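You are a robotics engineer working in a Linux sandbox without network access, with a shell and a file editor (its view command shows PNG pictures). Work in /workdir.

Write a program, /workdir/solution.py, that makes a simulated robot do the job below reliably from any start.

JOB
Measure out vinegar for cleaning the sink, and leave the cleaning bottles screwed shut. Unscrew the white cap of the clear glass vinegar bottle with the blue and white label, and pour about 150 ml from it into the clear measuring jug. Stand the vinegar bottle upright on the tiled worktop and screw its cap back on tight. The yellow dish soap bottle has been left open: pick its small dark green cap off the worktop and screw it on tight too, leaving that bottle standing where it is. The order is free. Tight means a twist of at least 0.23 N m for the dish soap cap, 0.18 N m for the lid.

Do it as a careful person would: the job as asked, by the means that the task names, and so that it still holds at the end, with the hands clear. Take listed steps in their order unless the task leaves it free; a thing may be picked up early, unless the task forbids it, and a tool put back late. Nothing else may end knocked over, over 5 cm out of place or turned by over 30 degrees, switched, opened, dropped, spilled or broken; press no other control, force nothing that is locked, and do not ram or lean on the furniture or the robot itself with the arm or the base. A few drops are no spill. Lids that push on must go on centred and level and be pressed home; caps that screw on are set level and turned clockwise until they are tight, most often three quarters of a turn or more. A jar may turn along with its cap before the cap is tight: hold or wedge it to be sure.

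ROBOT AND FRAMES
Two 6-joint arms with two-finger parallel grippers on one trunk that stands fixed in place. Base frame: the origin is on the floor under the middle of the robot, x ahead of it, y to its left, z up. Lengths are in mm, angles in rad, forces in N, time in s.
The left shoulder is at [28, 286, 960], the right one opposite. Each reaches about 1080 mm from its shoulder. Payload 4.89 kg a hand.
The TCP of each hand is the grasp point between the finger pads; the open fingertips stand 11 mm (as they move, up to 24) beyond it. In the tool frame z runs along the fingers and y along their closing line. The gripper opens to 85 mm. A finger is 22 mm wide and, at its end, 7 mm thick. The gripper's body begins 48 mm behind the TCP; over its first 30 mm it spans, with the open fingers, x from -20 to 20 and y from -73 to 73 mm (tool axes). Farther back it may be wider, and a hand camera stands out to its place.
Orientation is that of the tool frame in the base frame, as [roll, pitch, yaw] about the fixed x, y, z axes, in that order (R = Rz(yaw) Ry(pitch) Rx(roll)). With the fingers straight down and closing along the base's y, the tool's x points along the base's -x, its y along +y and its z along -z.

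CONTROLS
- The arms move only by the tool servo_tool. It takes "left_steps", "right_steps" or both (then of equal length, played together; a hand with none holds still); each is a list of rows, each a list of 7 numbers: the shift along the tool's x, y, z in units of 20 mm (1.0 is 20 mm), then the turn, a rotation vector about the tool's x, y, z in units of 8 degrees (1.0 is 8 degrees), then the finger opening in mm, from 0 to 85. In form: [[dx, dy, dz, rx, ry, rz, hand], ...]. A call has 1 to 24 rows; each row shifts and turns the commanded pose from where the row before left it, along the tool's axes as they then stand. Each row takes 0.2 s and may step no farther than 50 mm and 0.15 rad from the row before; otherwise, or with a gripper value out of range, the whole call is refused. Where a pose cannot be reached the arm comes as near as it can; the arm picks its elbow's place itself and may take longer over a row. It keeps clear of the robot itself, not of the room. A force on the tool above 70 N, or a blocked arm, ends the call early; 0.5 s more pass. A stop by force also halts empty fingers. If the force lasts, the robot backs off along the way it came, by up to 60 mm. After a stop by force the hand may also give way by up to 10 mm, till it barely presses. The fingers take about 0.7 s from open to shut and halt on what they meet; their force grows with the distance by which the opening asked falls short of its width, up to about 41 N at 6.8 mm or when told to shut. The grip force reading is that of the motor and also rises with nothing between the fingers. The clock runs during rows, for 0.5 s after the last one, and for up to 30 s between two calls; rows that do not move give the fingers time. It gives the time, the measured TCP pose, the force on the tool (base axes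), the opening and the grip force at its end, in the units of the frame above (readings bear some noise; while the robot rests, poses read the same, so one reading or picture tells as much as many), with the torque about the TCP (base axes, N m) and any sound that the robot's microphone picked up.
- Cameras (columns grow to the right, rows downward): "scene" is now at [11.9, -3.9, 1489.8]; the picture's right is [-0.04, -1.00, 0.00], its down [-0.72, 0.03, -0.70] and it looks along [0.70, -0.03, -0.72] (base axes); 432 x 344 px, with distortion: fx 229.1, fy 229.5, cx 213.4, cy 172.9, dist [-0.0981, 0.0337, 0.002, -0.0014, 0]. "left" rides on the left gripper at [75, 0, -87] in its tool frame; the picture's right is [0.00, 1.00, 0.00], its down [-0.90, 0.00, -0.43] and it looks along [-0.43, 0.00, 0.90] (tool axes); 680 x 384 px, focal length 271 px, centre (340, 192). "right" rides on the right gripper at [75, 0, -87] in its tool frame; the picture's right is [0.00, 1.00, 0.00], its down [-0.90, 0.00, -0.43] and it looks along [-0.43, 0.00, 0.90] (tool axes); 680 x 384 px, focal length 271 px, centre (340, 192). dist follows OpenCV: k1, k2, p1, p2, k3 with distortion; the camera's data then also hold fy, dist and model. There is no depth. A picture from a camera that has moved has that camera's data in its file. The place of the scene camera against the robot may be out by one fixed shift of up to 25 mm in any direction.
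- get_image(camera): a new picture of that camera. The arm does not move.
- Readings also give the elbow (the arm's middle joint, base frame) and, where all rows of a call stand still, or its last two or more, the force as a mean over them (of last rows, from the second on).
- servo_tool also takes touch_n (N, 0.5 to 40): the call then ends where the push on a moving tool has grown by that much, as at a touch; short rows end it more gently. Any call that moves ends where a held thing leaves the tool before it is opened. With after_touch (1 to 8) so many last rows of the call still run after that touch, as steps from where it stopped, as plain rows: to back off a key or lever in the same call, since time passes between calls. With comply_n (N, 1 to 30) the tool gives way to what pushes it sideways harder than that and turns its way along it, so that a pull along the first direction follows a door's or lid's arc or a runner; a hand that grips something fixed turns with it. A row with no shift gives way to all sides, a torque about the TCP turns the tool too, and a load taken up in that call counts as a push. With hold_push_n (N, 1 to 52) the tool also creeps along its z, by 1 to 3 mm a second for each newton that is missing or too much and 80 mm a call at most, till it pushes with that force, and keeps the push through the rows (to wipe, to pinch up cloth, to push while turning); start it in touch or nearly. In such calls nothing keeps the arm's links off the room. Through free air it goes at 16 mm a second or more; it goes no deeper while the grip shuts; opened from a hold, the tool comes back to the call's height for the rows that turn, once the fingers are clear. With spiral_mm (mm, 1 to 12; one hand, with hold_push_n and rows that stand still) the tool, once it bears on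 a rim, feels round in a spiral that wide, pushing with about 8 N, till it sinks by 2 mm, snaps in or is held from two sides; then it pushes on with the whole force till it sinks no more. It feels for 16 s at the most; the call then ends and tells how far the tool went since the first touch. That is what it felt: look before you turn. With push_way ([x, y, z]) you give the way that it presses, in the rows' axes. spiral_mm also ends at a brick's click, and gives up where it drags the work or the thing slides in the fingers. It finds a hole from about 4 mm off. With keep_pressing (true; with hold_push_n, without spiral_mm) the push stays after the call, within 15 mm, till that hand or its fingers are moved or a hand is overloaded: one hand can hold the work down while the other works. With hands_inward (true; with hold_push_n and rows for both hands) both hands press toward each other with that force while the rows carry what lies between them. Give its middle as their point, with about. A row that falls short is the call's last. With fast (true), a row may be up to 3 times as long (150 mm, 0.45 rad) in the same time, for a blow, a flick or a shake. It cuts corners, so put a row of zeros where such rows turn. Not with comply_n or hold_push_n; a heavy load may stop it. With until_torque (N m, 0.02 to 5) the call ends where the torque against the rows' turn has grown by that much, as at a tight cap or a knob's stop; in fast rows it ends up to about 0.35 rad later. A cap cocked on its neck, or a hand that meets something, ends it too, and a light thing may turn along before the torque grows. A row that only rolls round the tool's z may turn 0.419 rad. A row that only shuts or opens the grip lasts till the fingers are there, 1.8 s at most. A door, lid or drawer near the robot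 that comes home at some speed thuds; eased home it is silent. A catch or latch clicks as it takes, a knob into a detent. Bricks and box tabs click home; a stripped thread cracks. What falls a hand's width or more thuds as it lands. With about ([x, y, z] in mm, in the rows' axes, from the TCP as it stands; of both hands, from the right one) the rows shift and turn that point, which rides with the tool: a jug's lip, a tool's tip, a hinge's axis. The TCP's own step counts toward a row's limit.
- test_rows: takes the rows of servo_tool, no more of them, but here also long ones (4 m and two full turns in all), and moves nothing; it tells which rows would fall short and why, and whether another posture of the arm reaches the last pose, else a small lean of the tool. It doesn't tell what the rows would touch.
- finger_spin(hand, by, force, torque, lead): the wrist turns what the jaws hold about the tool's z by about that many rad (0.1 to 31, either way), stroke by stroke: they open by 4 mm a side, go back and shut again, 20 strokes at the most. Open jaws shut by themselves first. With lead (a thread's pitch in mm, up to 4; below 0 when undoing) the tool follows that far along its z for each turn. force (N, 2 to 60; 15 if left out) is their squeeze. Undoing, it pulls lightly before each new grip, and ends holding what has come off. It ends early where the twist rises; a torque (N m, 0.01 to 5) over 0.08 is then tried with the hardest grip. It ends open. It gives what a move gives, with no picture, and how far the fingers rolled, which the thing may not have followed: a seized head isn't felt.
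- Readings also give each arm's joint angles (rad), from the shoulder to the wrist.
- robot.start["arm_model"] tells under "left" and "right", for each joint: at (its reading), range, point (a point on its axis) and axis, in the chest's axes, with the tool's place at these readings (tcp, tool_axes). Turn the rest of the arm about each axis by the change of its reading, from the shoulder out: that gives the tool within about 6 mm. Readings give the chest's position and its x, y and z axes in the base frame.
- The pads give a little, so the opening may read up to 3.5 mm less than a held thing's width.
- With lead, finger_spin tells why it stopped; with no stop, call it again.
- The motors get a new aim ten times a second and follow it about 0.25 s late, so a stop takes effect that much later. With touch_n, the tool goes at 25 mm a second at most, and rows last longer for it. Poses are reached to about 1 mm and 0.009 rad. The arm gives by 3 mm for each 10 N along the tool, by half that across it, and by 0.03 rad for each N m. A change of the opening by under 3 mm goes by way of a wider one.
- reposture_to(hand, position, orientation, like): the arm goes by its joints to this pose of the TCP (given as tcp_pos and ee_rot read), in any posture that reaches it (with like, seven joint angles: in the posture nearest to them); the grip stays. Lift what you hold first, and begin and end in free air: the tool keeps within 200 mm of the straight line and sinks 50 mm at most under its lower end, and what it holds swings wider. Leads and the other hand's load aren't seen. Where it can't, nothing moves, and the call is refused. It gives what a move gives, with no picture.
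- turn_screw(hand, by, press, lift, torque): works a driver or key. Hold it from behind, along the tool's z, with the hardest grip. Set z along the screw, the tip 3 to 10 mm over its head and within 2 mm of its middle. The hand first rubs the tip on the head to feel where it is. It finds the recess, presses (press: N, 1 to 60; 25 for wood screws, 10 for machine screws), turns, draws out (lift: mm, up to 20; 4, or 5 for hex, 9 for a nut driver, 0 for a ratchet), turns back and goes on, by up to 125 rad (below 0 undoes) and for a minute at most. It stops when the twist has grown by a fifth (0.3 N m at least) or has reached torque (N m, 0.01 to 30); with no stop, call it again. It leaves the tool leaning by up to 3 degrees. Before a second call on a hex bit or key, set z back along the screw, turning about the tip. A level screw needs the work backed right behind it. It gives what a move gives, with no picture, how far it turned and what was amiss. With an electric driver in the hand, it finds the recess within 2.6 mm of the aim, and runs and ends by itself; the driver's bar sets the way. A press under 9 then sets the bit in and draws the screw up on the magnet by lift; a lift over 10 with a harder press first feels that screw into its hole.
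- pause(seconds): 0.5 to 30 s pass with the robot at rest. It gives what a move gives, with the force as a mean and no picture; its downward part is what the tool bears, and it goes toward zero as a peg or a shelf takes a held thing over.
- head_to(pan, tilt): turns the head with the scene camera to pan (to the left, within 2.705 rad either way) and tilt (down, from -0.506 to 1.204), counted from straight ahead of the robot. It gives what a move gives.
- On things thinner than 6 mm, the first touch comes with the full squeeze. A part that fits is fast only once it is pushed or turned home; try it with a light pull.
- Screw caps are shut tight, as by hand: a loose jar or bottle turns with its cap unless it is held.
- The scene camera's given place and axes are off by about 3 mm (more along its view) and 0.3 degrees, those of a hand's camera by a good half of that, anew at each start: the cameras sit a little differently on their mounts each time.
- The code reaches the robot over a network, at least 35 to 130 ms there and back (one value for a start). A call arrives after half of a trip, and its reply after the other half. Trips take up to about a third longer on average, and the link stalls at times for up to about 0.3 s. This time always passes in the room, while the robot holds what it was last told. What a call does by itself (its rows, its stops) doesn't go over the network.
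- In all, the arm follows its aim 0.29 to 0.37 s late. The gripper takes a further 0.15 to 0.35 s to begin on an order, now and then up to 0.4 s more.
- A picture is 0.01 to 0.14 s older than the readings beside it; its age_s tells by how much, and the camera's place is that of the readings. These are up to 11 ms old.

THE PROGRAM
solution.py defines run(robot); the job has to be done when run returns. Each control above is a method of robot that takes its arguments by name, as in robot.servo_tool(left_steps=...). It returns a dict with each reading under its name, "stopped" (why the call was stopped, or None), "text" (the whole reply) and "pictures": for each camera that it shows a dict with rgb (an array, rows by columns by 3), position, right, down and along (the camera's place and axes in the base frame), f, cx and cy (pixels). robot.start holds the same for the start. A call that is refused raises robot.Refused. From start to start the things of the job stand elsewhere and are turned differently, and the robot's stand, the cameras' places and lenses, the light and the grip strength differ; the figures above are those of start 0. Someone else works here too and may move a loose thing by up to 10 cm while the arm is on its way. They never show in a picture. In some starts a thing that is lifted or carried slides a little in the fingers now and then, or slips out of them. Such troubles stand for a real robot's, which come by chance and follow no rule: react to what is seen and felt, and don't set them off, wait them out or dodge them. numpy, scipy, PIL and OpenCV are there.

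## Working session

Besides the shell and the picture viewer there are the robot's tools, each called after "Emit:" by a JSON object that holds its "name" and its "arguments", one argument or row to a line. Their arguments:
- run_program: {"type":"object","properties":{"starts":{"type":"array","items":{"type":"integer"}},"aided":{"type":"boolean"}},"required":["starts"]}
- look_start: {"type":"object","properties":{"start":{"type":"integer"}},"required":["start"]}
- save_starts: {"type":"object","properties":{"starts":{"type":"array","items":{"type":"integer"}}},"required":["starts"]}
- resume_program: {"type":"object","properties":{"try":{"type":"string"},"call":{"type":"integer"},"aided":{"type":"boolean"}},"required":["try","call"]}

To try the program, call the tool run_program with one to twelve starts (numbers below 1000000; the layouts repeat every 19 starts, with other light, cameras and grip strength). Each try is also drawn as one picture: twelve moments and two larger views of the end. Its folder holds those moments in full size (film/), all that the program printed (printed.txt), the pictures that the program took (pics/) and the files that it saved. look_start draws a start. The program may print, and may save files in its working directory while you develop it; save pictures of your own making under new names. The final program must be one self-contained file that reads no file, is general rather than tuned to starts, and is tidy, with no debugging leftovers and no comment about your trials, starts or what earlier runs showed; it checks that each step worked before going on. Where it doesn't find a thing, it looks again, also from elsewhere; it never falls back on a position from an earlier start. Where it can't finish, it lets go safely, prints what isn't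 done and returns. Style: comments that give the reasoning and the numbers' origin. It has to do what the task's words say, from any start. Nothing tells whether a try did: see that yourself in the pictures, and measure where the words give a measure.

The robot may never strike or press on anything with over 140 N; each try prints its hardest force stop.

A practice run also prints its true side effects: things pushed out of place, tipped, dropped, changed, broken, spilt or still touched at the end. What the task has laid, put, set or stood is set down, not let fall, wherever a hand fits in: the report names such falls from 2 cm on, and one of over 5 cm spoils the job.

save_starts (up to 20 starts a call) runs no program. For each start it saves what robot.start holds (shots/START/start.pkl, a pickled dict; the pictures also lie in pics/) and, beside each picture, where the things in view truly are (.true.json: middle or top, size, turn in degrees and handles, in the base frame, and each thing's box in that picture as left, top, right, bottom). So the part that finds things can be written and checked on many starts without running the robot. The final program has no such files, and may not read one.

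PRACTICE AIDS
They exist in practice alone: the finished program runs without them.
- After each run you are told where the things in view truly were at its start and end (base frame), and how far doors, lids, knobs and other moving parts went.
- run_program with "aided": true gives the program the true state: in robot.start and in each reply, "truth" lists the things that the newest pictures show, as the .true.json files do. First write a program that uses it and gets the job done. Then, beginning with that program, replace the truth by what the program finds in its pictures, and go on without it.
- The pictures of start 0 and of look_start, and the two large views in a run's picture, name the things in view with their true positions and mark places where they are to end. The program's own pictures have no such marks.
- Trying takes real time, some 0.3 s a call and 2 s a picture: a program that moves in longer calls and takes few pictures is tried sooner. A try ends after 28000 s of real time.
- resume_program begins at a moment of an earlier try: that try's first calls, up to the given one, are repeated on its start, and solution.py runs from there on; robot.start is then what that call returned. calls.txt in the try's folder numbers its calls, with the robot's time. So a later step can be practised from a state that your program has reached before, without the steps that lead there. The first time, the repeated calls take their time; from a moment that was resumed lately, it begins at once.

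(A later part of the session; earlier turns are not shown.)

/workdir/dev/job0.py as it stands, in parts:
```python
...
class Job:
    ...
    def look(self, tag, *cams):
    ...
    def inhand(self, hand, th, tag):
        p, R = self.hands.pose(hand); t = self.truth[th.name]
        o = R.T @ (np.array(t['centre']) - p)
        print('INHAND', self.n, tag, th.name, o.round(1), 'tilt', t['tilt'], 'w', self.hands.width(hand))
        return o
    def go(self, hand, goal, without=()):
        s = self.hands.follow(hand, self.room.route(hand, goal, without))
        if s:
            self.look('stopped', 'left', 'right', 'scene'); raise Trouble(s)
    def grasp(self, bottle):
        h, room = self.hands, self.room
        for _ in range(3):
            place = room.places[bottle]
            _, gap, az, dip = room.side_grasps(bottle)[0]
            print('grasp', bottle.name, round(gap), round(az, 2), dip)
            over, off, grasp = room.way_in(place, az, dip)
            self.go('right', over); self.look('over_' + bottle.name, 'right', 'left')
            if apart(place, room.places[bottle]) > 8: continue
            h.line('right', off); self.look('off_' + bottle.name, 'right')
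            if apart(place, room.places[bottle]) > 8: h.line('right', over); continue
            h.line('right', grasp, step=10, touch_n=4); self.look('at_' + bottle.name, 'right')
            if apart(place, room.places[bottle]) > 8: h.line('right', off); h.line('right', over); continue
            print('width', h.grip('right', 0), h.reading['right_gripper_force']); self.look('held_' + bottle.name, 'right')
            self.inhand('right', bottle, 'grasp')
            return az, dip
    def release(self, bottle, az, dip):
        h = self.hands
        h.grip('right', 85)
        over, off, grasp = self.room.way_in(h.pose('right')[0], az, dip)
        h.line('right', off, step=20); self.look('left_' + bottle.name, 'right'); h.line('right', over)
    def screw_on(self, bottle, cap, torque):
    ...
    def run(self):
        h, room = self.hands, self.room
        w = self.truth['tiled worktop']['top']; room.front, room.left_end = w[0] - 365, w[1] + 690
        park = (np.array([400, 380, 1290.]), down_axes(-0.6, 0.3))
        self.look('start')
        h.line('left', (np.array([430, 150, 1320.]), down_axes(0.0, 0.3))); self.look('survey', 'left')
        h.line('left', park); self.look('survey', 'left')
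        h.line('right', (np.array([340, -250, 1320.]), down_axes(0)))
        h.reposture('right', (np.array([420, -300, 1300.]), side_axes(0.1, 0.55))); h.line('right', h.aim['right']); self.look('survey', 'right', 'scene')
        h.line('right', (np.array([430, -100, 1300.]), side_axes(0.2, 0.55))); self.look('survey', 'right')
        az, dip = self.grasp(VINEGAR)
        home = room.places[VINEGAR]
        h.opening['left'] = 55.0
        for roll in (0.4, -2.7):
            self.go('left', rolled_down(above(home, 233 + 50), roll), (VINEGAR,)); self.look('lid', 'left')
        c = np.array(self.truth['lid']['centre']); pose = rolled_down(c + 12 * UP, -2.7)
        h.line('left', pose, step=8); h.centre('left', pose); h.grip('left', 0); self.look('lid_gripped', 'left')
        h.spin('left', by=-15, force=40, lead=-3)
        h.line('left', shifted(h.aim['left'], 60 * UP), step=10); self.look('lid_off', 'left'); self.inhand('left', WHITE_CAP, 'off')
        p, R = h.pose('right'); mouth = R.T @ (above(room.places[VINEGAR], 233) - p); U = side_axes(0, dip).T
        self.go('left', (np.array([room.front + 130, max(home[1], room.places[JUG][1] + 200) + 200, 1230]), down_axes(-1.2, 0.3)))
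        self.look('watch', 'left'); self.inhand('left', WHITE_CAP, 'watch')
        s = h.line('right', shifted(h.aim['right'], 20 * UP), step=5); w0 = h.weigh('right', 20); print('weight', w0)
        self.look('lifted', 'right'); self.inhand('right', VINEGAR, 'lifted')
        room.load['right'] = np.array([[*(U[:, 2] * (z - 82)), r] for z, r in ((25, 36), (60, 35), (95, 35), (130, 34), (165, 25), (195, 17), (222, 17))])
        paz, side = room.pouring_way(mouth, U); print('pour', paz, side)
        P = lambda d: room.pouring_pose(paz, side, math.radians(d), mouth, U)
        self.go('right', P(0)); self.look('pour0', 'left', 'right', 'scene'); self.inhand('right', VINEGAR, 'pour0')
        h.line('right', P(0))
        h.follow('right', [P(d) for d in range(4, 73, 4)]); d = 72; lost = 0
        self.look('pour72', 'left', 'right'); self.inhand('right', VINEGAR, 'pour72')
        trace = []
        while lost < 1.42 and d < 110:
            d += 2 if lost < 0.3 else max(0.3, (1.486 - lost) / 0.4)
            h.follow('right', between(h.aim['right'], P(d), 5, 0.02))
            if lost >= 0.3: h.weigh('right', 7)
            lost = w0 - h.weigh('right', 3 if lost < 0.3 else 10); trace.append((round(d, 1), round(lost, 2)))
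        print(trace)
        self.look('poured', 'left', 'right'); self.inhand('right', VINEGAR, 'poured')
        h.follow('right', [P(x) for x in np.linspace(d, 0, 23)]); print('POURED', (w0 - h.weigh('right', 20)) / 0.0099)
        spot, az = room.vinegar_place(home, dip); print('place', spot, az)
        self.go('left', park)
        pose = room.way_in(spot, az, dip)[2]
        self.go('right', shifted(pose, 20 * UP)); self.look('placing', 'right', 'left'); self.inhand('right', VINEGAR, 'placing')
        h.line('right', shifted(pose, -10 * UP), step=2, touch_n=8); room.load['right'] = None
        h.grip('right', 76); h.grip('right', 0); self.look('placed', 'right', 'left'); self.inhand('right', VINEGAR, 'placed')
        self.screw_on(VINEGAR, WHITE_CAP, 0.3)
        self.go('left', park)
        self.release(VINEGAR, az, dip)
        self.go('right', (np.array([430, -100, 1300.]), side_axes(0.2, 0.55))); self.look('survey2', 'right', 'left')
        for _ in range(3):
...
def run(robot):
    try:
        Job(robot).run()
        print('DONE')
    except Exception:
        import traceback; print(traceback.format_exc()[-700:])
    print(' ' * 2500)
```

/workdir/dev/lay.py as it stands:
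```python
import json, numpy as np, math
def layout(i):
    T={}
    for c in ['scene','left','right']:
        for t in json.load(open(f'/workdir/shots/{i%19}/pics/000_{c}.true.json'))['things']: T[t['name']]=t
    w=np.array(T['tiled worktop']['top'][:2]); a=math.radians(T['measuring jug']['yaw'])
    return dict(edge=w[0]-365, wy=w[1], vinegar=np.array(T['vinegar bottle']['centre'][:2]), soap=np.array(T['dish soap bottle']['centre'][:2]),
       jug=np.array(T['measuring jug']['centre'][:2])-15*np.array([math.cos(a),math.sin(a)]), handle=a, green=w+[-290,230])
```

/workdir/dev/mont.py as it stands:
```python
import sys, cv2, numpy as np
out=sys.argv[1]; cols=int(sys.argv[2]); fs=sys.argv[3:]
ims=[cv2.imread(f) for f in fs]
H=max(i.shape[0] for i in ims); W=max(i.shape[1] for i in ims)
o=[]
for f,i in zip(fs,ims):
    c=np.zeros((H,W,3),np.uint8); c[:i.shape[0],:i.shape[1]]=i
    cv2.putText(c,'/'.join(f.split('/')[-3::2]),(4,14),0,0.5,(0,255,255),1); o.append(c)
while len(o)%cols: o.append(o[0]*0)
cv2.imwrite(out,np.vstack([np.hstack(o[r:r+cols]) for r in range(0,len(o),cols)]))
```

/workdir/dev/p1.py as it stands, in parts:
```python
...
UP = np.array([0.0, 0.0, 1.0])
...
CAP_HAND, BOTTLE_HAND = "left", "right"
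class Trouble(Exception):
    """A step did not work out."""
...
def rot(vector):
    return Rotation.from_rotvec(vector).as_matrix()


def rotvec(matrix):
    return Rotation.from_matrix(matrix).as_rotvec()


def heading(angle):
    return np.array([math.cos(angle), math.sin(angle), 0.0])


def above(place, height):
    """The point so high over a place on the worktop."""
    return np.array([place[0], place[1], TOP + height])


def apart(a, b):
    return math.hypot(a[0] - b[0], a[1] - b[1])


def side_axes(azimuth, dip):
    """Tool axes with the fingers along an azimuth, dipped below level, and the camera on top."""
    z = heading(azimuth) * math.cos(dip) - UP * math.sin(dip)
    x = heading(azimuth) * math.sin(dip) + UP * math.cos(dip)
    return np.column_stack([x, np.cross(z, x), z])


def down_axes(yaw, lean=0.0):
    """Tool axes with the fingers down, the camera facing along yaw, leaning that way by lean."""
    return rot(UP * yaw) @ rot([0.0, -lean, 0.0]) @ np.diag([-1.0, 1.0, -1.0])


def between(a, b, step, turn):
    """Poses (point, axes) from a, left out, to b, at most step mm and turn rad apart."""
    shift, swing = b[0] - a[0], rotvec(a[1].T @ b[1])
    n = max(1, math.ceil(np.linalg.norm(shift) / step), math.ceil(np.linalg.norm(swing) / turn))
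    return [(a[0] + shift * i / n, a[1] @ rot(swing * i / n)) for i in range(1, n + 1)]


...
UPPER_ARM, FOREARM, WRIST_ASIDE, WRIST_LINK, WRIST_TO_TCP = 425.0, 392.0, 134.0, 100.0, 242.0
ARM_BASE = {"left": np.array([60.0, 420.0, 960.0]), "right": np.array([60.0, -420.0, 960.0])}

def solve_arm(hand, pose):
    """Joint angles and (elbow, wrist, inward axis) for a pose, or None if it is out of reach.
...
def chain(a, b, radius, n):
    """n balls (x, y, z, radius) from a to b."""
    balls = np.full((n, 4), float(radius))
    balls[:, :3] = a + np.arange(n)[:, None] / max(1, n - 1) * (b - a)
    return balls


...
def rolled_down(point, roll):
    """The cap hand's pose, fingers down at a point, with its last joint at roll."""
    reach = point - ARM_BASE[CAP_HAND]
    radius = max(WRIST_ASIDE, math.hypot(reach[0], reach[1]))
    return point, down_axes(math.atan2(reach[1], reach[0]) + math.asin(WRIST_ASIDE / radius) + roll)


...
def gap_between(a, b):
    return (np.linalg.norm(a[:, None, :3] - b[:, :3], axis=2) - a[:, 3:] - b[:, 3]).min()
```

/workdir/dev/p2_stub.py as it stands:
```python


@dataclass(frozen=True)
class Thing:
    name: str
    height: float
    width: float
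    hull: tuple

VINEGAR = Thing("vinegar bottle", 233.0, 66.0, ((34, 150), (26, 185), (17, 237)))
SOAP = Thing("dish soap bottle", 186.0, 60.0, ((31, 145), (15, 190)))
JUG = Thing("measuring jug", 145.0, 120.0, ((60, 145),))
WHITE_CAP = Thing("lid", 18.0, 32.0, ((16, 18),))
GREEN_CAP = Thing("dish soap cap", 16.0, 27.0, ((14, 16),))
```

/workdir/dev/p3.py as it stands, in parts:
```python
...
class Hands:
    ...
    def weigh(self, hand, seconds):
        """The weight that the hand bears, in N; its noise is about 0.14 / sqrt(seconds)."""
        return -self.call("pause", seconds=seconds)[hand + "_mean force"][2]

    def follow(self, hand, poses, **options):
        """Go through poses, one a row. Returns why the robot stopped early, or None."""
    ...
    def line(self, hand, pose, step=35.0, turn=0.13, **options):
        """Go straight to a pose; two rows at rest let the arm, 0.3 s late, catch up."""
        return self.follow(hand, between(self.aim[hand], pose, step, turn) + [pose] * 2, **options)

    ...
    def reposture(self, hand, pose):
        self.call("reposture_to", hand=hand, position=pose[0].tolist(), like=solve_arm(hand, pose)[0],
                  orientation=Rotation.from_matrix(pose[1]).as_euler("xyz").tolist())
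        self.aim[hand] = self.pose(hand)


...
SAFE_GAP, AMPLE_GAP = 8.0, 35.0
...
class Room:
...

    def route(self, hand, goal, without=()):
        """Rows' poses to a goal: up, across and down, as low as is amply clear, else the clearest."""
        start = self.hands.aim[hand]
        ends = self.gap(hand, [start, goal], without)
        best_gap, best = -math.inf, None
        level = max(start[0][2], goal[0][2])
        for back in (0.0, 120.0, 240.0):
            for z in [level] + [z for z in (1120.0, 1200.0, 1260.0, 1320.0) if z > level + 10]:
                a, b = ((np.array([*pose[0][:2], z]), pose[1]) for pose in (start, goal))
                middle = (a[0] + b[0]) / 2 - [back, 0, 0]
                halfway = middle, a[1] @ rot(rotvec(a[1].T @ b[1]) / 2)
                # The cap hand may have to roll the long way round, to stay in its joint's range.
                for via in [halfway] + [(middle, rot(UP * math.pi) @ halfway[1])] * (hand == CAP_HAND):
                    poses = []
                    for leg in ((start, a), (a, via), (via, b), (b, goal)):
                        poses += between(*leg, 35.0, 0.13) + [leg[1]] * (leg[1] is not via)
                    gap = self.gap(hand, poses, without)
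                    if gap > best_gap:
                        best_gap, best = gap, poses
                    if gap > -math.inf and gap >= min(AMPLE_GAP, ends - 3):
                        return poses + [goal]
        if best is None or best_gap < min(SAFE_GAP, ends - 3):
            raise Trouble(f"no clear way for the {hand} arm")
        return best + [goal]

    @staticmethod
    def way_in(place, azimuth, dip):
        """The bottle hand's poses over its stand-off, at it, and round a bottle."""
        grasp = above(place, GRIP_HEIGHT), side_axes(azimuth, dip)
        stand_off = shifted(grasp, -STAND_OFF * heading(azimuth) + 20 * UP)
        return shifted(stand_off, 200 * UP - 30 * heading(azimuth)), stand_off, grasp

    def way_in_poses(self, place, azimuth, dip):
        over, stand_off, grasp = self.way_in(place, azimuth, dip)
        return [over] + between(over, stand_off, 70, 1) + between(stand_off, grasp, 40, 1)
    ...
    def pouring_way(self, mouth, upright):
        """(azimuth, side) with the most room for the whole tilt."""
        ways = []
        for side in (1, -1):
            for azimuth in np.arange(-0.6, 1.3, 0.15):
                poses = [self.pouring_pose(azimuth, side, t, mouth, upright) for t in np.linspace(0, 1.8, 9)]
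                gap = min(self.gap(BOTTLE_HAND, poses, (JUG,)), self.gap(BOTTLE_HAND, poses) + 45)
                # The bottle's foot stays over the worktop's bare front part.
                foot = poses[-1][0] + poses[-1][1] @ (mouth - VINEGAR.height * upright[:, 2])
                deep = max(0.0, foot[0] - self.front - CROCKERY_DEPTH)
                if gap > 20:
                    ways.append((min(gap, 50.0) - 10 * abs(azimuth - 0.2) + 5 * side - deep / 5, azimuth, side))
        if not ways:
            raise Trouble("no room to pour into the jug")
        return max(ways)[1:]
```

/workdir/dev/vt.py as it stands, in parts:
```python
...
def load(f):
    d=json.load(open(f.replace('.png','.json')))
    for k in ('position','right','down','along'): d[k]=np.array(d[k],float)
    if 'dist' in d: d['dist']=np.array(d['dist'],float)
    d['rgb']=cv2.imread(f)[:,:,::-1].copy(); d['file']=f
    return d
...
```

```bash
cd /workdir; for d in $(ls -d runs/* | tail -3); do echo == $d; grep -v '^ *$' $d/printed.txt | cut -c1-250; done
```

```text
== runs/007_start1
grasp vinegar bottle 95 0.5 0.2
width 65.3 36.5
INHAND 21 grasp vinegar bottle [32.8 -0.3 -8.1] tilt 0 w 65.3
   >> 32 66.4 finger_spin ['fingers rolled: -5.428', 'strokes: 3', 'stopped: it has come off its thread and is still held']
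INHAND 34 off lid [ 0.  -0.5 12.1] tilt 0 w 31.0
INHAND 37 watch lid [-0.1  0.4 10. ] tilt 17 w 31.0
weight 6.47
INHAND 40 lifted vinegar bottle [33.2  0.2 -7.2] tilt 0 w 65.3
pour 0.15000000000000013 1
INHAND 44 pour0 vinegar bottle [30.8  0.  -7.2] tilt 0 w 64.8
INHAND 48 pour72 vinegar bottle [31.2  0.4 -7.2] tilt 72 w 64.8
[(74, 0.07), (76, 0.07), (78, 0.09), (80, -0.07), (82, -0.1), (84, 0.0), (86, 0.05), (88, 0.57), (90.3, 1.49)]
INHAND 69 poured vinegar bottle [31.4  0.5 -7.7] tilt 90 w 64.8
POURED 148.48484848484844
place [545.  80.] 0.5
INHAND 75 placing vinegar bottle [29.   0.1 -8.2] tilt 1 w 63.6
   >> 76 202.1 servo_tool ["stopped in row 11 (right hand): the force on the tool changed by as much as was asked; the commanded pose now lies on the row's li"]
INHAND 82 placed vinegar bottle [28.3  0.6 -8.2] tilt 0 w 63.5
INHAND 87 over lid [0.2 0.2 6.2] tilt 1 w 31.0
   >> 90 223.7 servo_tool ["stopped in row 5 (left hand): the force on the tool changed by as much as was asked; the commanded pose now lies on the row's line"]
touch sunk [0.1 0.5 0.2] [1. 0.]
   >> 92 230.7 servo_tool ['the left tool went since the first touch: [-1.9, 0.6, -11.5]', 'stopped in row 3 (left hand): it sank and bears again, or is held from two sides; the commanded pose is now the measured one']
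spiral sunk [ 2.2 -0.3 11.8] [0. 1.] 0
turn sunk [ 1.8  0.1 13.6] 0.042 [0.03, -0.03, 0.02] [0.1, 0.2, 3.8]
   >> 95 238.8 servo_tool ['stopped in row 15 (left hand): the torque grew by the amount asked; the commanded pose is now the measured one']
turn sunk [ 1.7 -0.1 14.7] -1.808 [0.04, -0.1, -0.25] [0.3, 0.6, -0.2]
   >> 96 251.5 finger_spin ['fingers rolled: 0.14', 'strokes: 2', 'stopped: the twist at the wrist rose to the torque asked for']
final {'name': 'lid', 'centre': [546.0, 79.0, 1131.0], 'size': [32.0, 32.0, 18.0], 'yaw': 92.0, 'tilt': 0, 'foot_top_z': [1122.0, 1140.0]} {'name': 'vinegar bottle', 'centre': [546.0, 79.0, 1019.0], 'size': [66.0, 66.0, 233.0], 'yaw': 44.0, 'tilt': 0
INHAND 120 gripped dish soap cap [ 0.1  0.2 17.8] tilt 0 w 26.7
INHAND 122 lifted dish soap cap [-0.1 -0.1 18.2] tilt 0 w 26.7
grasp dish soap bottle 46 1.2 0.05
width 59.1 36.7
INHAND 133 grasp dish soap bottle [10.8  0.1  0.4] tilt 0 w 59.1
^
  File "solution.py", line 581, in run
    self.screw_on(SOAP, GREEN_CAP, 0.34)
    ~~~~~~~~~~~~~^^^^^^^^^^^^^^^^^^^^^^^
  File "solution.py", line 497, in screw_on
    self.go('left', rolled_down(above(place, bottle.height + 75), roll), (bottle,)); self.look('mouth_' + bottle.name, 'left')
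    ~~~~~~~^^^^^^^^^^^^^^^^^^^^^^^^^^^^^^^^^^^^^^^^^^^^^^^^^^^^^^^^^^^^^^^^^^^^^^^^
  File "solution.py", line 469, in go
    s = self.hands.follow(hand, self.room.route(hand, goal, without))
                                ~~~~~~~~~~~~~~~^^^^^^^^^^^^^^^^^^^^^
  File "solution.py", line 333, in route
    raise Trouble(f"no clear way for the {hand} arm")
<run_path>.Trouble: no clear way for the left arm
== runs/007_start16
grasp vinegar bottle 11 0.1 0.2
width 65.0 30.7
INHAND 21 grasp vinegar bottle [34.1 -0.2 -7. ] tilt 0 w 65.0
   >> 31 65.3 finger_spin ['fingers rolled: -5.428', 'strokes: 3', 'stopped: it has come off its thread and is still held']
INHAND 33 off lid [-0.1 -0.1 11.8] tilt 0 w 31.7
INHAND 36 watch lid [ 0.6 -0.3 12.6] tilt 17 w 31.7
weight 6.45
INHAND 39 lifted vinegar bottle [33.6  0.5 -6.6] tilt 0 w 65.0
pour 0.15000000000000013 1
INHAND 43 pour0 vinegar bottle [33.7 -0.1 -6.6] tilt 0 w 64.7
INHAND 47 pour72 vinegar bottle [34.4  0.5 -6.8] tilt 72 w 64.7
[(74, -0.07), (76, 0.11), (78, -0.08), (80, 0.19), (82, 0.03), (84, -0.05), (86, 0.14), (88, 0.51), (90.4, 1.41), (90.7, 1.57)]
INHAND 71 poured vinegar bottle [34.4 -0.2 -7.4] tilt 91 w 64.7
POURED 157.57575757575762
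place [545. 430.] 0.9
Traceback (most recent call last):
  File "solution.py", line 588, in run
    Job(robot).run()
    ~~~~~~~~~~~~~~^^
  File "solution.py", line 561, in run
    self.go('right', shifted(pose, 20 * UP)); self.look('placing', 'right', 'left'); self.inhand('right', VINEGAR, 'placing')
    ~~~~~~~^^^^^^^^^^^^^^^^^^^^^^^^^^^^^^^^^
  File "solution.py", line 469, in go
    s = self.hands.follow(hand, self.room.route(hand, goal, without))
                                ~~~~~~~~~~~~~~~^^^^^^^^^^^^^^^^^^^^^
  File "solution.py", line 333, in route
    raise Trouble(f"no clear way for the {hand} arm")
<run_path>.Trouble: no clear way for the right arm
== runs/007_start3
grasp vinegar bottle 51 0.2 0.2
width 64.8 42.2
INHAND 21 grasp vinegar bottle [33.9  0.  -6.9] tilt 0 w 64.8
   >> 32 66.2 finger_spin ['fingers rolled: -5.428', 'strokes: 3', 'stopped: it has come off its thread and is still held']
INHAND 34 off lid [ 0.4  0.  11.1] tilt 0 w 31.1
INHAND 37 watch lid [ 0.4  0.2 11.1] tilt 17 w 31.1
weight 6.43
INHAND 40 lifted vinegar bottle [34.1  0.2 -6.5] tilt 0 w 64.8
pour 0.15000000000000013 1
INHAND 44 pour0 vinegar bottle [34.7  0.3 -7.2] tilt 0 w 64.8
INHAND 48 pour72 vinegar bottle [34.3  0.1 -6.5] tilt 72 w 64.8
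[(74, 0.07), (76, -0.09), (78, 0.01), (80, -0.05), (82, -0.09), (84, 0.03), (86, 0.15), (88, 0.54), (90.4, 1.49)]
INHAND 69 poured vinegar bottle [34.2 -0.3 -7.1] tilt 90 w 64.8
POURED 141.41414141414134
place [495. 290.] 0.5
INHAND 75 placing vinegar bottle [32.2  0.5 -7.8] tilt 0 w 63.7
   >> 76 202.7 servo_tool ["stopped in row 11 (right hand): the force on the tool changed by as much as was asked; the commanded pose now lies on the row's li"]
INHAND 82 placed vinegar bottle [31.4  0.1 -7. ] tilt 0 w 64.1
INHAND 87 over lid [ 0.1 -0.5  7.1] tilt 0 w 30.7
   >> 90 224.9 servo_tool ["stopped in row 11 (left hand): the force on the tool changed by as much as was asked; the commanded pose now lies on the row's lin"]
touch sunk [ 1.9  0.2 11.4] [ 0. -1.]
turn sunk [ 1.8 -0.  12.9] 0.042 [-0.04, -0.31, -0.01] [3.0, -0.6, 1.5]
   >> 93 232.9 servo_tool ['stopped in row 15 (left hand): the torque grew by the amount asked; the commanded pose is now the measured one']
turn sunk [ 1.6  0.1 14.3] -1.796 [0.08, -0.06, -0.24] [1.0, -0.9, 1.1]
   >> 94 245.7 finger_spin ['fingers rolled: 0.14', 'strokes: 2', 'stopped: the twist at the wrist rose to the torque asked for']
final {'name': 'lid', 'centre': [495.0, 289.0, 1131.0], 'size': [32.0, 32.0, 18.0], 'yaw': -65.0, 'tilt': 0, 'foot_top_z': [1122.0, 1140.0]} {'name': 'vinegar bottle', 'centre': [495.0, 289.0, 1020.0], 'size': [66.0, 66.0, 233.0], 'yaw': -134.0, 'til
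INHAND 117 gripped dish soap cap [-0.5 -0.1 18.3] tilt 0 w 26.9
INHAND 119 lifted dish soap cap [-0.5 -0.2 15.4] tilt 0 w 26.2
grasp dish soap bottle 49 0.5 0.2
width 59.6 42.1
INHAND 130 grasp dish soap bottle [10.1 -0.1  2. ] tilt 0 w 59.6
INHAND 135 over dish soap cap [ 0.3 -0.  15.4] tilt 0 w 26.2
   >> 137 317.0 servo_tool ["stopped in row 11 (left hand): the force on the tool changed by as much as was asked; the commanded pose now lies on the row's lin"]
touch sunk [-0.1  0.4  9.5] [-1.  0.]
turn sunk [-0.8 -0.4 11.2] 0.038 [0.25, -0.29, -0.04] [-0.8, -0.1, 2.3]
   >> 140 324.9 servo_tool ['stopped in row 15 (left hand): the torque grew by the amount asked; the commanded pose is now the measured one']
turn sunk [-0.7 -0.3 12.4] -1.738 [0.02, -0.05, -0.25] [0.2, 0.6, 1.3]
   >> 141 337.4 finger_spin ['fingers rolled: 0.14', 'strokes: 2', 'stopped: the twist at the wrist rose to the torque asked for']
final {'name': 'dish soap cap', 'centre': [611.0, 57.0, 1084.0], 'size': [27.0, 27.0, 16.0], 'yaw': 149.0, 'tilt': 0, 'foot_top_z': [1076.0, 1092.0]} {'name': 'dish soap bottle', 'centre': [611.0, 57.0, 996.0], 'size': [60.0, 60.0, 186.0], 'yaw': -14
DONE
```

```bash
cd /workdir/dev && cat >> vt.py <<'EOF'
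def looks(run):
    """the logged looks of a run, each with its picture's file"""
    L=[json.loads(l) for l in open(run+'/looks.jsonl')]
    fs=sorted([f for f in glob.glob(run+'/pics/*.png') if not f.split('/')[-1].startswith('000_')],key=lambda f:int(f.split('/')[-1].split('_')[0]))
    fs=fs[len(fs)-len(L):] if len(fs)>len(L) else fs
    for l,f in zip(L,fs):
        assert f.endswith(l['cam']+'.png'),(f,l['cam']); l['file']=f
    return L[:len(fs)]
EOF
python3 -c "
from vt import *
import subprocess
fs=[]
for r in ('1','3','16'):
    L=looks('../runs/007_start'+r); print(len(L))
    fs+=[l['file'] for l in L if l['tag']=='poured' and l['cam']=='right']
L=looks('../runs/007_start1')
fs+=[l['file'] for l in L if l['tag'] in('survey','watch','pour0','pour72') and not (l['tag']!='survey' and l['cam']=='right')]
subprocess.run(['python3','mont.py','../pics/m.png','3']+fs)
"
```

```text
45
52
23
```

View /workdir/pics/m.png

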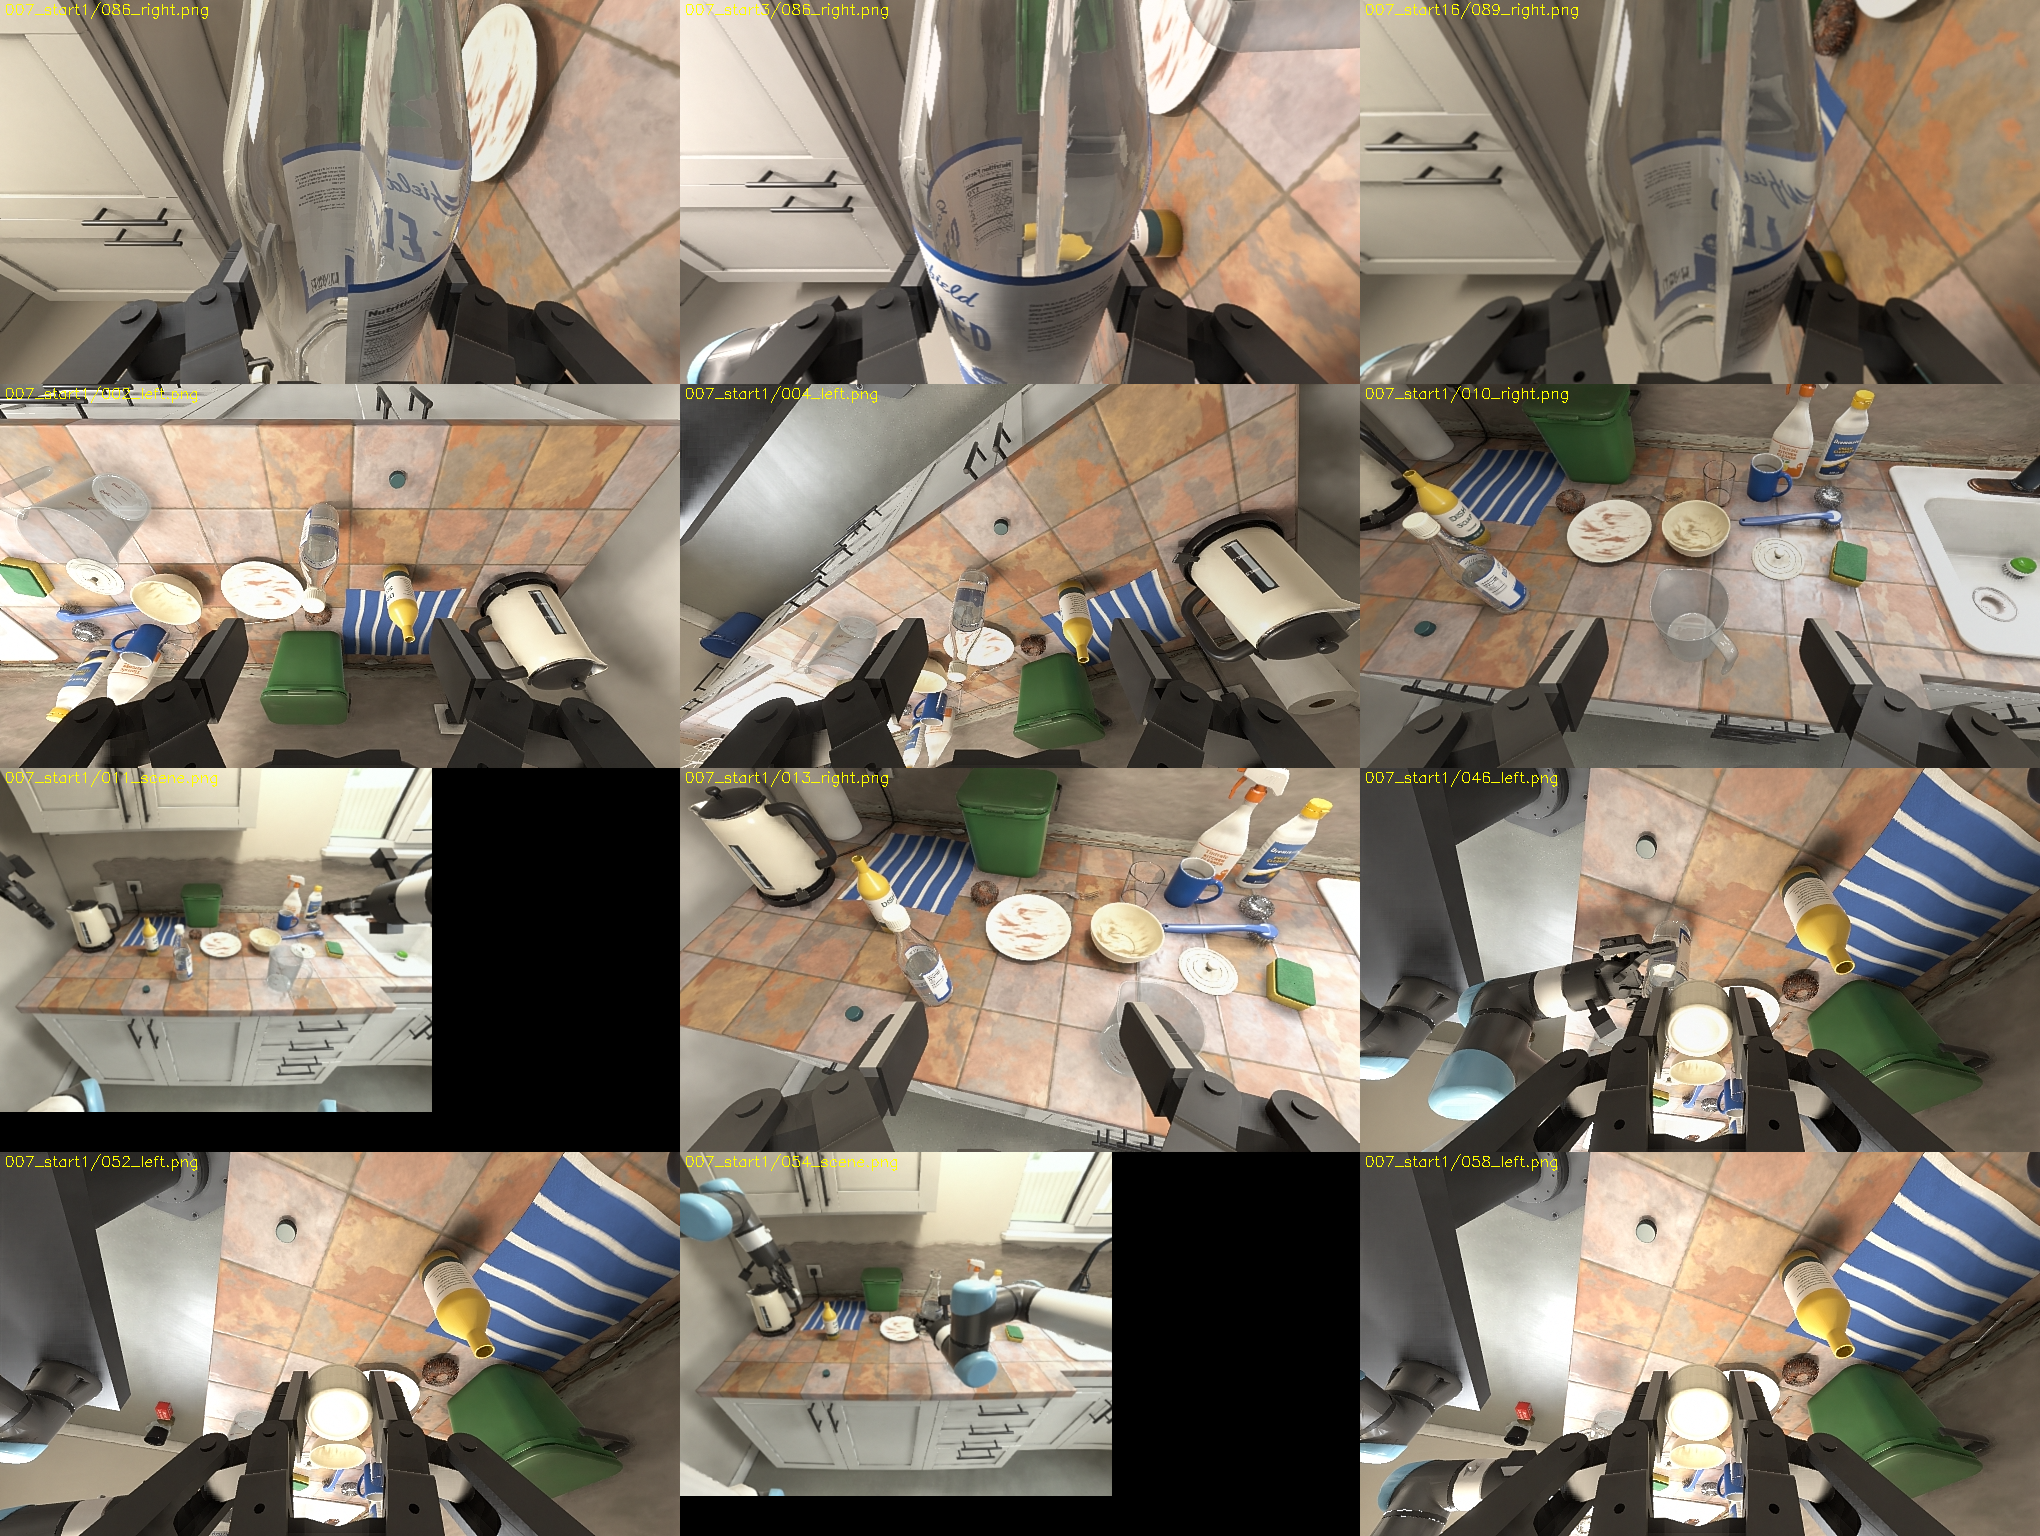

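```bash
cd /workdir/dev && python3 -c "
from vt import *
from lay import *
obs={1:('086',[(83,223),(167,221),(105,245),(183,242),(112,0)]),3:('086',[(66,184),(157,185),(90,209),(173,209)]),16:('089',[(5,146),(118,150),(43,181),(142,182)])}
for k in range(4):
    A=np.zeros((3,3));b=np.zeros(3)
    for i,(n,pts) in obs.items():
        c=load(f'../runs/007_start{i}/pics/{n}_right.png'); L=layout(i)
        d=c['along']+c['right']*(pts[k][0]-340)/c['f']+c['down']*(pts[k][1]-192)/c['f']; d/=np.linalg.norm(d)
        M=np.eye(3)-np.outer(d,d); A+=M; b+=M@(c['position']-[L['edge'],L['wy'],0])
    print(np.linalg.solve(A,b).round())
"
```

```text
[ 373.  210. 1612.]
[ 401.  239. 1467.]
[ 370.  281. 1609.]
[ 391.  303. 1456.]
```

```bash
cd /workdir/dev && python3 - <<'EOF'
s=open('p3.py').read()
a=s.index("    def route("); b=s.index("    @staticmethod\n    def way_in(")
s=s[:a]+'''    def route(self, hand, goal, without=(), alone=False):
        """Rows' poses to a goal: up, across and down, as low as is amply clear, else the clearest."""
        start = self.hands.aim[hand]
        ends = self.gap(hand, [start, goal], without, alone=alone)
        best_gap, best = -math.inf, None
        low, high = sorted((start[0][2], goal[0][2]))
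        levels = [(start[0][2], goal[0][2]), (high, high), (low, low)]
        levels += [(z, z) for z in (1120.0, 1200.0, 1260.0, 1320.0) if z > low]
        for back in (0.0, 120.0, 240.0):
            for level in levels:
                a, b = ((np.array([*pose[0][:2], z]), pose[1]) for pose, z in zip((start, goal), level))
                middle = (a[0] + b[0]) / 2 - [back, 0, 0]
                halfway = middle, a[1] @ rot(rotvec(a[1].T @ b[1]) / 2)
                # The cap hand may have to roll the long way round, to stay in its joint's range.
                for via in [halfway] + [(middle, rot(UP * math.pi) @ halfway[1])] * (hand == CAP_HAND):
                    poses = []
                    for leg in ((start, a), (a, via), (via, b), (b, goal)):
                        poses += between(*leg, 35.0, 0.13) + [leg[1]] * (leg[1] is not via)
                    gap = self.gap(hand, poses, without, alone=alone)
                    if gap > best_gap:
                        best_gap, best = gap, poses
                    if gap > -math.inf and gap >= min(AMPLE_GAP, ends - 3):
                        return poses
        if best is None or best_gap < min(SAFE_GAP, ends - 3):
            raise Trouble(f"no clear way for the {hand} arm")
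        return best

    def waiting_poses(self, balls):
        """Poses of the cap hand clear of some balls; first those over the worktop, where a cap
        that slips out can be picked up again."""
        poses = []
        for depth in (150.0, 70.0, -60.0, -160.0):
            for y in (self.left_end - 240.0, self.left_end - 340.0):
                for z in (1220.0, 1290.0, 1360.0):
                    pose = rolled_down(np.array([self.front + depth, y, z]), 0.0)
                    gap = self.gap(CAP_HAND, [pose])
                    if gap > SAFE_GAP:
                        gap = min(gap + 20, gap_between(self.balls(CAP_HAND, pose), balls), 50.0)
                        poses.append((gap, pose))
        return [pose for gap, pose in sorted(poses, key=lambda p: -p[0]) if gap > SAFE_GAP]

    def lookouts(self, place, radius, height):
        """Poses of the cap hand that face a thing, those with the freest sight of it first."""
        target = above(place, height / 2)
        points = np.array([above(place, z) + radius * heading(a) for z in (0, height) for a in range(6)])
        hiding = np.vstack([self.balls(BOTTLE_HAND)] + [
            chain(above(spot, 30), above(spot, thing.height - 50), thing.width / 2, 4)
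            for thing, spot in self.places.items() if thing in (VINEGAR, SOAP) and apart(spot, place) > 30])
        poses = []
        for yaw in np.arange(-2.4, 1.0, 0.3):
            for lean in (0.35, 0.65, 0.95):
                for distance in (260.0, 340.0):
                    axes = down_axes(yaw, lean)
                    pose = target - distance * axes[:, 2], axes
                    if self.gap(CAP_HAND, [pose]) > AMPLE_GAP:
                        merit = -hidden(pose[0] + axes @ CAMERA_IN_TOOL, points, hiding).mean()
                        merit += 0.3 * (pose[0][0] > self.front + 60) - 0.1 * lean - distance / 2000
                        poses.append((merit, pose))
        return [pose for _, pose in sorted(poses, key=lambda p: -p[0])]

'''+s[b:]
open('p3.py','w').write(s)
s=open('p1.py').read()
s=s.replace('''ARM_BASE = {''','''CAMERA_IN_TOOL = np.array([75.0, 0.0, -87.0])
ARM_BASE = {''')
s+='''

def hidden(eye, points, balls):
    """Which of the points lie behind a ball, seen from eye."""
    rays, centres = points - eye, balls[:, :3] - eye
    far = np.linalg.norm(rays, axis=1)[:, None]
    along = rays @ centres.T / far
    aside = (centres ** 2).sum(axis=1) - along ** 2
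    return ((aside < balls[:, 3] ** 2) & (along > 0) & (along < far)).any(axis=1)
'''
open('p1.py','w').write(s)
s=open('job0.py').read()
s=s.replace('''        s = self.hands.follow(hand, self.room.route(hand, goal, without))
''','''        poses = self.room.route(hand, goal, without, alone=hand == 'right')
        if hand == 'right': self.make_room(poses + list(then))
        s = self.hands.follow(hand, poses + [goal])
''').replace("def go(self, hand, goal, without=()):",'''def make_room(self, poses):
        balls = np.vstack([self.room.balls('right', p) for p in poses])
        if gap_between(balls, self.room.balls('left')) < AMPLE_GAP:
            print('making room'); self.go_any(self.room.waiting_poses(balls))
    def go_any(self, poses):
        for p in poses:
            try: r = self.room.route('left', p)
            except Trouble: continue
            return self.go('left', p)
        raise Trouble('nowhere to go')
    def park(self):
        self.go_any(self.room.waiting_poses(self.room.balls('right')))
    def go(self, hand, goal, without=(), then=()):''')
s=s.replace("self.go('right', over);","self.go('right', over, then=(off, grasp));")
s=s.replace("self.go('left', park)\n        pose = room.way_in","pose = room.way_in").replace("self.go('left', park)","self.park()")
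s=s.replace("        h.line('right', off, step=20);","        self.make_room([off, over]); h.line('right', off, step=20);")
a=s.index("        h.line('left', (np.array([430, 150"); b=s.index("        az, dip = self.grasp(VINEGAR)")
s=s[:a]+'''        h.line('left', (np.array([420, 300, 1320.]), down_axes(0.0, 0.3))); self.look('survey', 'left')
        h.line('right', (np.array([340, -250, 1320.]), down_axes(0)))
        rest = (np.array([room.front - 90, -300, 1300.]), side_axes(0.2, 0.55))
        h.reposture('right', rest); h.line('right', rest); self.look('survey', 'right', 'scene')
        h.line('left', (np.array([room.front - 30, 30, 1300.]), down_axes(0.0, 0.3))); self.look('survey', 'left')
'''+s[b:]
s=s.replace("(np.array([430, -100, 1300.]), side_axes(0.2, 0.55))","rest")
s=s.replace("""        self.go('left', (np.array([room.front + 130, max(home[1], room.places[JUG][1] + 200) + 200, 1230]), down_axes(-1.2, 0.3)))
""","""        self.go_any(room.lookouts(room.places[JUG], 55, 145))
""")
s=s.replace("self.go('right', P(0)); self.look('pour0', 'left', 'right', 'scene')","self.go('right', P(0)); self.go_any(room.lookouts(room.places[JUG], 55, 145)); self.look('pour0', 'left', 'right'); self.make_room([P(d) for d in range(0, 101, 10)])")
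s=s.replace("self.look('pour72', 'left', 'right')","self.look('pour72', 'right')").replace("self.look('poured', 'left', 'right')","self.look('poured', 'right')")
s=s.replace("range(4, 73, 4)]); d = 72","range(4, 81, 4)]); d = 80")
s=s.replace("""        return o
""","""        if np.linalg.norm(o) > 60:
            self.look('lost', 'left', 'right', 'scene'); print('LOST', self.truth[th.name]); raise Trouble('lost')
        return o
""")
s=s.replace("            self.look('stopped', 'left', 'right', 'scene'); raise","            self.hands.weigh(hand, 2); self.look('stopped', 'left', 'right', 'scene'); raise")
open('job0.py','w').write(s)
s=open('p3.py').read()
s=s.replace("gap = min(self.gap(BOTTLE_HAND, poses, (JUG,)), self.gap(BOTTLE_HAND, poses) + 45)","gap = min(self.gap(BOTTLE_HAND, poses, (JUG,), alone=True),\n                          self.gap(BOTTLE_HAND, poses, alone=True) + 45)")
open('p3.py','w').write(s)
EOF
cat p1.py p2_stub.py p3.py job0.py > ../solution.py; python3 -c "
exec(open('../solution.py').read())
for f in (405,455,505): print(solve_arm('right',(np.array([f-90,-300,1300.]),side_axes(.2,.55)))[0], solve_arm('left',(np.array([f-30,30,1300.]),down_axes(0,.3)))[0])"
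```

```text
Traceback (most recent call last):
  File "<string>", line 3, in <module>
    for f in (405,455,505): print(solve_arm('right',(np.array([f-90,-300,1300.]),side_axes(.2,.55)))[0], solve_arm('left',(np.array([f-30,30,1300.]),down_axes(0,.3)))[0])
                                  ~~~~~~~~~~~~~~~~~~~~~~~~~~~~~~~~~~~~~~~~~~~~~~~~~~~~~~~~~~~~~~~~~~^^^
TypeError: 'NoneType' object is not subscriptable
```

Emit:
{"name": "run_program", "arguments": {
  "starts": [21,26],
  "aided": true
}}

```text
start 21: the program ran to its end; ended at 4 s after 3 calls; force stops 0; side effects: none; picture: runs/008_start21/film.png
truly, at the start (base frame, mm): vinegar bottle middle [634.0, 34.0, 1019.0], turned 138.0 degrees; measuring jug middle [580.0, -200.0, 975.0], turned -157.0 degrees; tiled worktop top [870.0, -30.0, 903.0], turned -90.0 degrees; dish soap bottle middle [660.0, 335.0, 996.0], turned 101.0 degrees; lid middle [634.0, 34.0, 1130.0], turned 138.0 degrees
truly, at the end (base frame, mm): vinegar bottle middle [634.0, 34.0, 1019.0], turned 138.0 degrees; measuring jug middle [580.0, -200.0, 975.0], turned -157.0 degrees; tiled worktop top [870.0, -30.0, 903.0], turned -90.0 degrees; dish soap bottle middle [660.0, 335.0, 996.0], turned 101.0 degrees; lid middle [634.0, 34.0, 1130.0], turned 138.0 degrees; dish soap cap middle [580.0, 200.0, 911.0], turned -90.0 degrees

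start 26: the program ran to its end; ended at 4 s after 3 calls; force stops 0; side effects: none; picture: runs/008_start26/film.png
truly, at the start (base frame, mm): vinegar bottle middle [627.0, 161.0, 1019.0], turned 174.0 degrees; measuring jug middle [572.0, -245.0, 975.0], turned -105.0 degrees; tiled worktop top [820.0, 20.0, 903.0], turned -90.0 degrees; dish soap bottle middle [679.0, 393.0, 996.0], turned -63.0 degrees; lid middle [627.0, 161.0, 1130.0], turned 174.0 degrees; dish soap cap middle [530.0, 250.0, 911.0], turned -90.0 degrees
truly, at the end (base frame, mm): vinegar bottle middle [627.0, 161.0, 1019.0], turned 174.0 degrees; measuring jug middle [572.0, -245.0, 975.0], turned -105.0 degrees; tiled worktop top [820.0, 20.0, 903.0], turned -90.0 degrees; dish soap bottle middle [679.0, 393.0, 996.0], turned -63.0 degrees; lid middle [627.0, 161.0, 1130.0], turned 174.0 degrees; dish soap cap middle [530.0, 250.0, 911.0], turned -90.0 degrees
```

```bash
cd /workdir; for d in runs/008*; do echo == $d; grep -v '^ *$' $d/printed.txt | grep -vE 'force on the tool changed|torque grew|^final|^turn sunk' | cut -c1-170; done
```

```text
== runs/008_start21
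Traceback (most recent call last):
  File "solution.py", line 649, in run
    Job(robot).run()
    ~~~~~~~~~~~~~~^^
  File "solution.py", line 588, in run
    h.reposture('right', rest); h.line('right', rest); self.look('survey', 'right', 'scene')
    ~~~~~~~~~~~^^^^^^^^^^^^^^^
  File "solution.py", line 262, in reposture
    self.call("reposture_to", hand=hand, position=pose[0].tolist(), like=solve_arm(hand, pose)[0],
                                                                         ~~~~~~~~~~~~~~~~~~~~~^^^
TypeError: 'NoneType' object is not subscriptable
== runs/008_start26
Traceback (most recent call last):
  File "solution.py", line 649, in run
    Job(robot).run()
    ~~~~~~~~~~~~~~^^
  File "solution.py", line 588, in run
    h.reposture('right', rest); h.line('right', rest); self.look('survey', 'right', 'scene')
    ~~~~~~~~~~~^^^^^^^^^^^^^^^
  File "solution.py", line 262, in reposture
    self.call("reposture_to", hand=hand, position=pose[0].tolist(), like=solve_arm(hand, pose)[0],
                                                                         ~~~~~~~~~~~~~~~~~~~~~^^^
TypeError: 'NoneType' object is not subscriptable
```

```bash
cd /workdir/dev && python3 -c "
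exec(open('../solution.py').read())
np.set_printoptions(precision=2,suppress=True)
for x in (340,380,420):
  for z in (1240,1280):
    for dip in (.35,.45,.55):
      s=solve_arm('right',(np.array([x,-290,z*1.]),side_axes(.1,dip))); print(x,z,dip,np.array(s[0]) if s else None)
print([solve_arm('left',(np.array([f-30,30,1300.]),down_axes(0,.3))) is not None for f in (405,505)])"
sed -i 's/rest = (np.array(\[room.front - 90, -300, 1300.\]), side_axes(0.2, 0.55))/rest = (np.array([room.front - 50, -290, 1250.]), side_axes(0.1, 0.4))/' job0.py; cat p1.py p2_stub.py p3.py job0.py > ../solution.py
```

```text
340 1240 0.35 None
340 1240 0.45 None
340 1240 0.55 None
340 1280 0.35 None
340 1280 0.45 None
340 1280 0.55 None
380 1240 0.35 None
380 1240 0.45 None
380 1240 0.55 None
380 1280 0.35 None
380 1280 0.45 None
380 1280 0.55 None
420 1240 0.35 None
420 1240 0.45 [-0.2  -0.52  0.    1.82 -0.74 -1.31 -0.13]
420 1240 0.55 [-0.17 -0.46  0.    1.75 -0.85 -1.34 -0.14]
420 1280 0.35 None
420 1280 0.45 [-0.2  -0.49  0.    1.7  -0.83 -1.31 -0.13]
420 1280 0.55 [-0.17 -0.43  0.    1.62 -0.94 -1.34 -0.14]
[True, True]
```

```bash
cd /workdir/dev && python3 -c "
exec(open('../solution.py').read())
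np.set_printoptions(precision=2,suppress=True)
for f in (405,455,505):
      s=solve_arm('right',(np.array([f-50,-230,1270.]),side_axes(-.1,.5))); print(np.array(s[0]) if s else None)
"
sed -i 's/rest = (np.array(\[room.front - 50, -290, 1250.\]), side_axes(0.1, 0.4))/rest = (np.array([room.front - 50, -230, 1270.]), side_axes(-0.1, 0.5))/; s/\[room.front - 30, 30, 1300.\]/[room.front - 30, 60, 1300.]/' job0.py; cat p1.py p2_stub.py p3.py job0.py > ../solution.py
```

```text
[ 0.56 -0.33  0.    1.63 -0.88 -2.14  0.36]
[ 0.44 -0.27  0.    1.58 -0.83 -2.04  0.28]
[ 0.36 -0.2   0.    1.52 -0.79 -1.97  0.23]
```

Emit:
{"name": "run_program", "arguments": {
  "starts": [21,26],
  "aided": true
}}

```text
start 21: the program ran to its end; ended at 367 s after 152 calls; force stops 0; side effects: none; picture: runs/009_start21/film.png
truly, at the start (base frame, mm): vinegar bottle middle [634.0, 34.0, 1019.0], turned 138.0 degrees; measuring jug middle [580.0, -200.0, 975.0], turned -157.0 degrees; tiled worktop top [870.0, -30.0, 903.0], turned -90.0 degrees; dish soap bottle middle [660.0, 335.0, 996.0], turned 101.0 degrees; lid middle [634.0, 34.0, 1130.0], turned 138.0 degrees
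truly, at the end (base frame, mm): vinegar bottle middle [634.0, 35.0, 1019.0], turned 154.0 degrees; measuring jug middle [580.0, -200.0, 975.0], turned -157.0 degrees; tiled worktop top [870.0, -30.0, 903.0], turned -90.0 degrees; dish soap bottle middle [660.0, 335.0, 996.0], turned 101.0 degrees; dish soap cap middle [660.0, 335.0, 1084.0], turned 171.0 degrees; kettle lid middle [896.0, 544.0, 1118.0], turned to -0.0 degrees (shut 0.0, open 82.0); kettle switch middle [822.0, 462.0, 941.0], turned to 0.0 degrees (shut 0.0, open 14.0); lid middle [634.0, 35.0, 1131.0], turned 177.0 degrees; kettle middle [905.0, 517.0, 1017.0], turned -70.0 degrees; kettle base middle [894.0, 547.0, 914.0], turned -70.0 degrees
truly, parts that move: kettle lid turns from 0 (shut) to 82 (open) degrees: -0 at the start, -0 to -0 on the way, -0 at the end; kettle switch turns from 0 (shut) to 14 (open) degrees: 0 at the start, 0 to 0 on the way, 0 at the end

start 26: the program ran to its end; ended at 389 s after 156 calls; force stops 0; side effects: none; picture: runs/009_start26/film.png
truly, at the start (base frame, mm): vinegar bottle middle [627.0, 161.0, 1019.0], turned 174.0 degrees; measuring jug middle [572.0, -245.0, 975.0], turned -105.0 degrees; tiled worktop top [820.0, 20.0, 903.0], turned -90.0 degrees; dish soap bottle middle [679.0, 393.0, 996.0], turned -63.0 degrees; lid middle [627.0, 161.0, 1130.0], turned 174.0 degrees; dish soap cap middle [530.0, 250.0, 911.0], turned -90.0 degrees
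truly, at the end (base frame, mm): vinegar bottle middle [651.0, 43.0, 1019.0], turned 172.0 degrees; measuring jug middle [572.0, -245.0, 975.0], turned -105.0 degrees; tiled worktop top [820.0, 20.0, 903.0], turned -90.0 degrees; dish soap bottle middle [679.0, 393.0, 996.0], turned -63.0 degrees; dish soap cap middle [679.0, 393.0, 1084.0], turned 172.0 degrees; kettle lid middle [846.0, 594.0, 1118.0], turned to -0.0 degrees (shut 0.0, open 82.0); kettle switch middle [772.0, 512.0, 941.0], turned to 0.0 degrees (shut 0.0, open 14.0); kettle middle [855.0, 567.0, 1017.0], turned -70.0 degrees; lid middle [651.0, 43.0, 1131.0], turned -156.0 degrees; kettle base middle [844.0, 597.0, 914.0], turned -70.0 degrees
truly, parts that move: kettle lid turns from 0 (shut) to 82 (open) degrees: -0 at the start, -0 to -0 on the way, -0 at the end; kettle switch turns from 0 (shut) to 14 (open) degrees: 0 at the start, 0 to 0 on the way, 0 at the end; food waste caddy lid turns from 0 (shut) to 108 (open) degrees: -0 at the start, -0 to -0 on the way, -0 at the end
```

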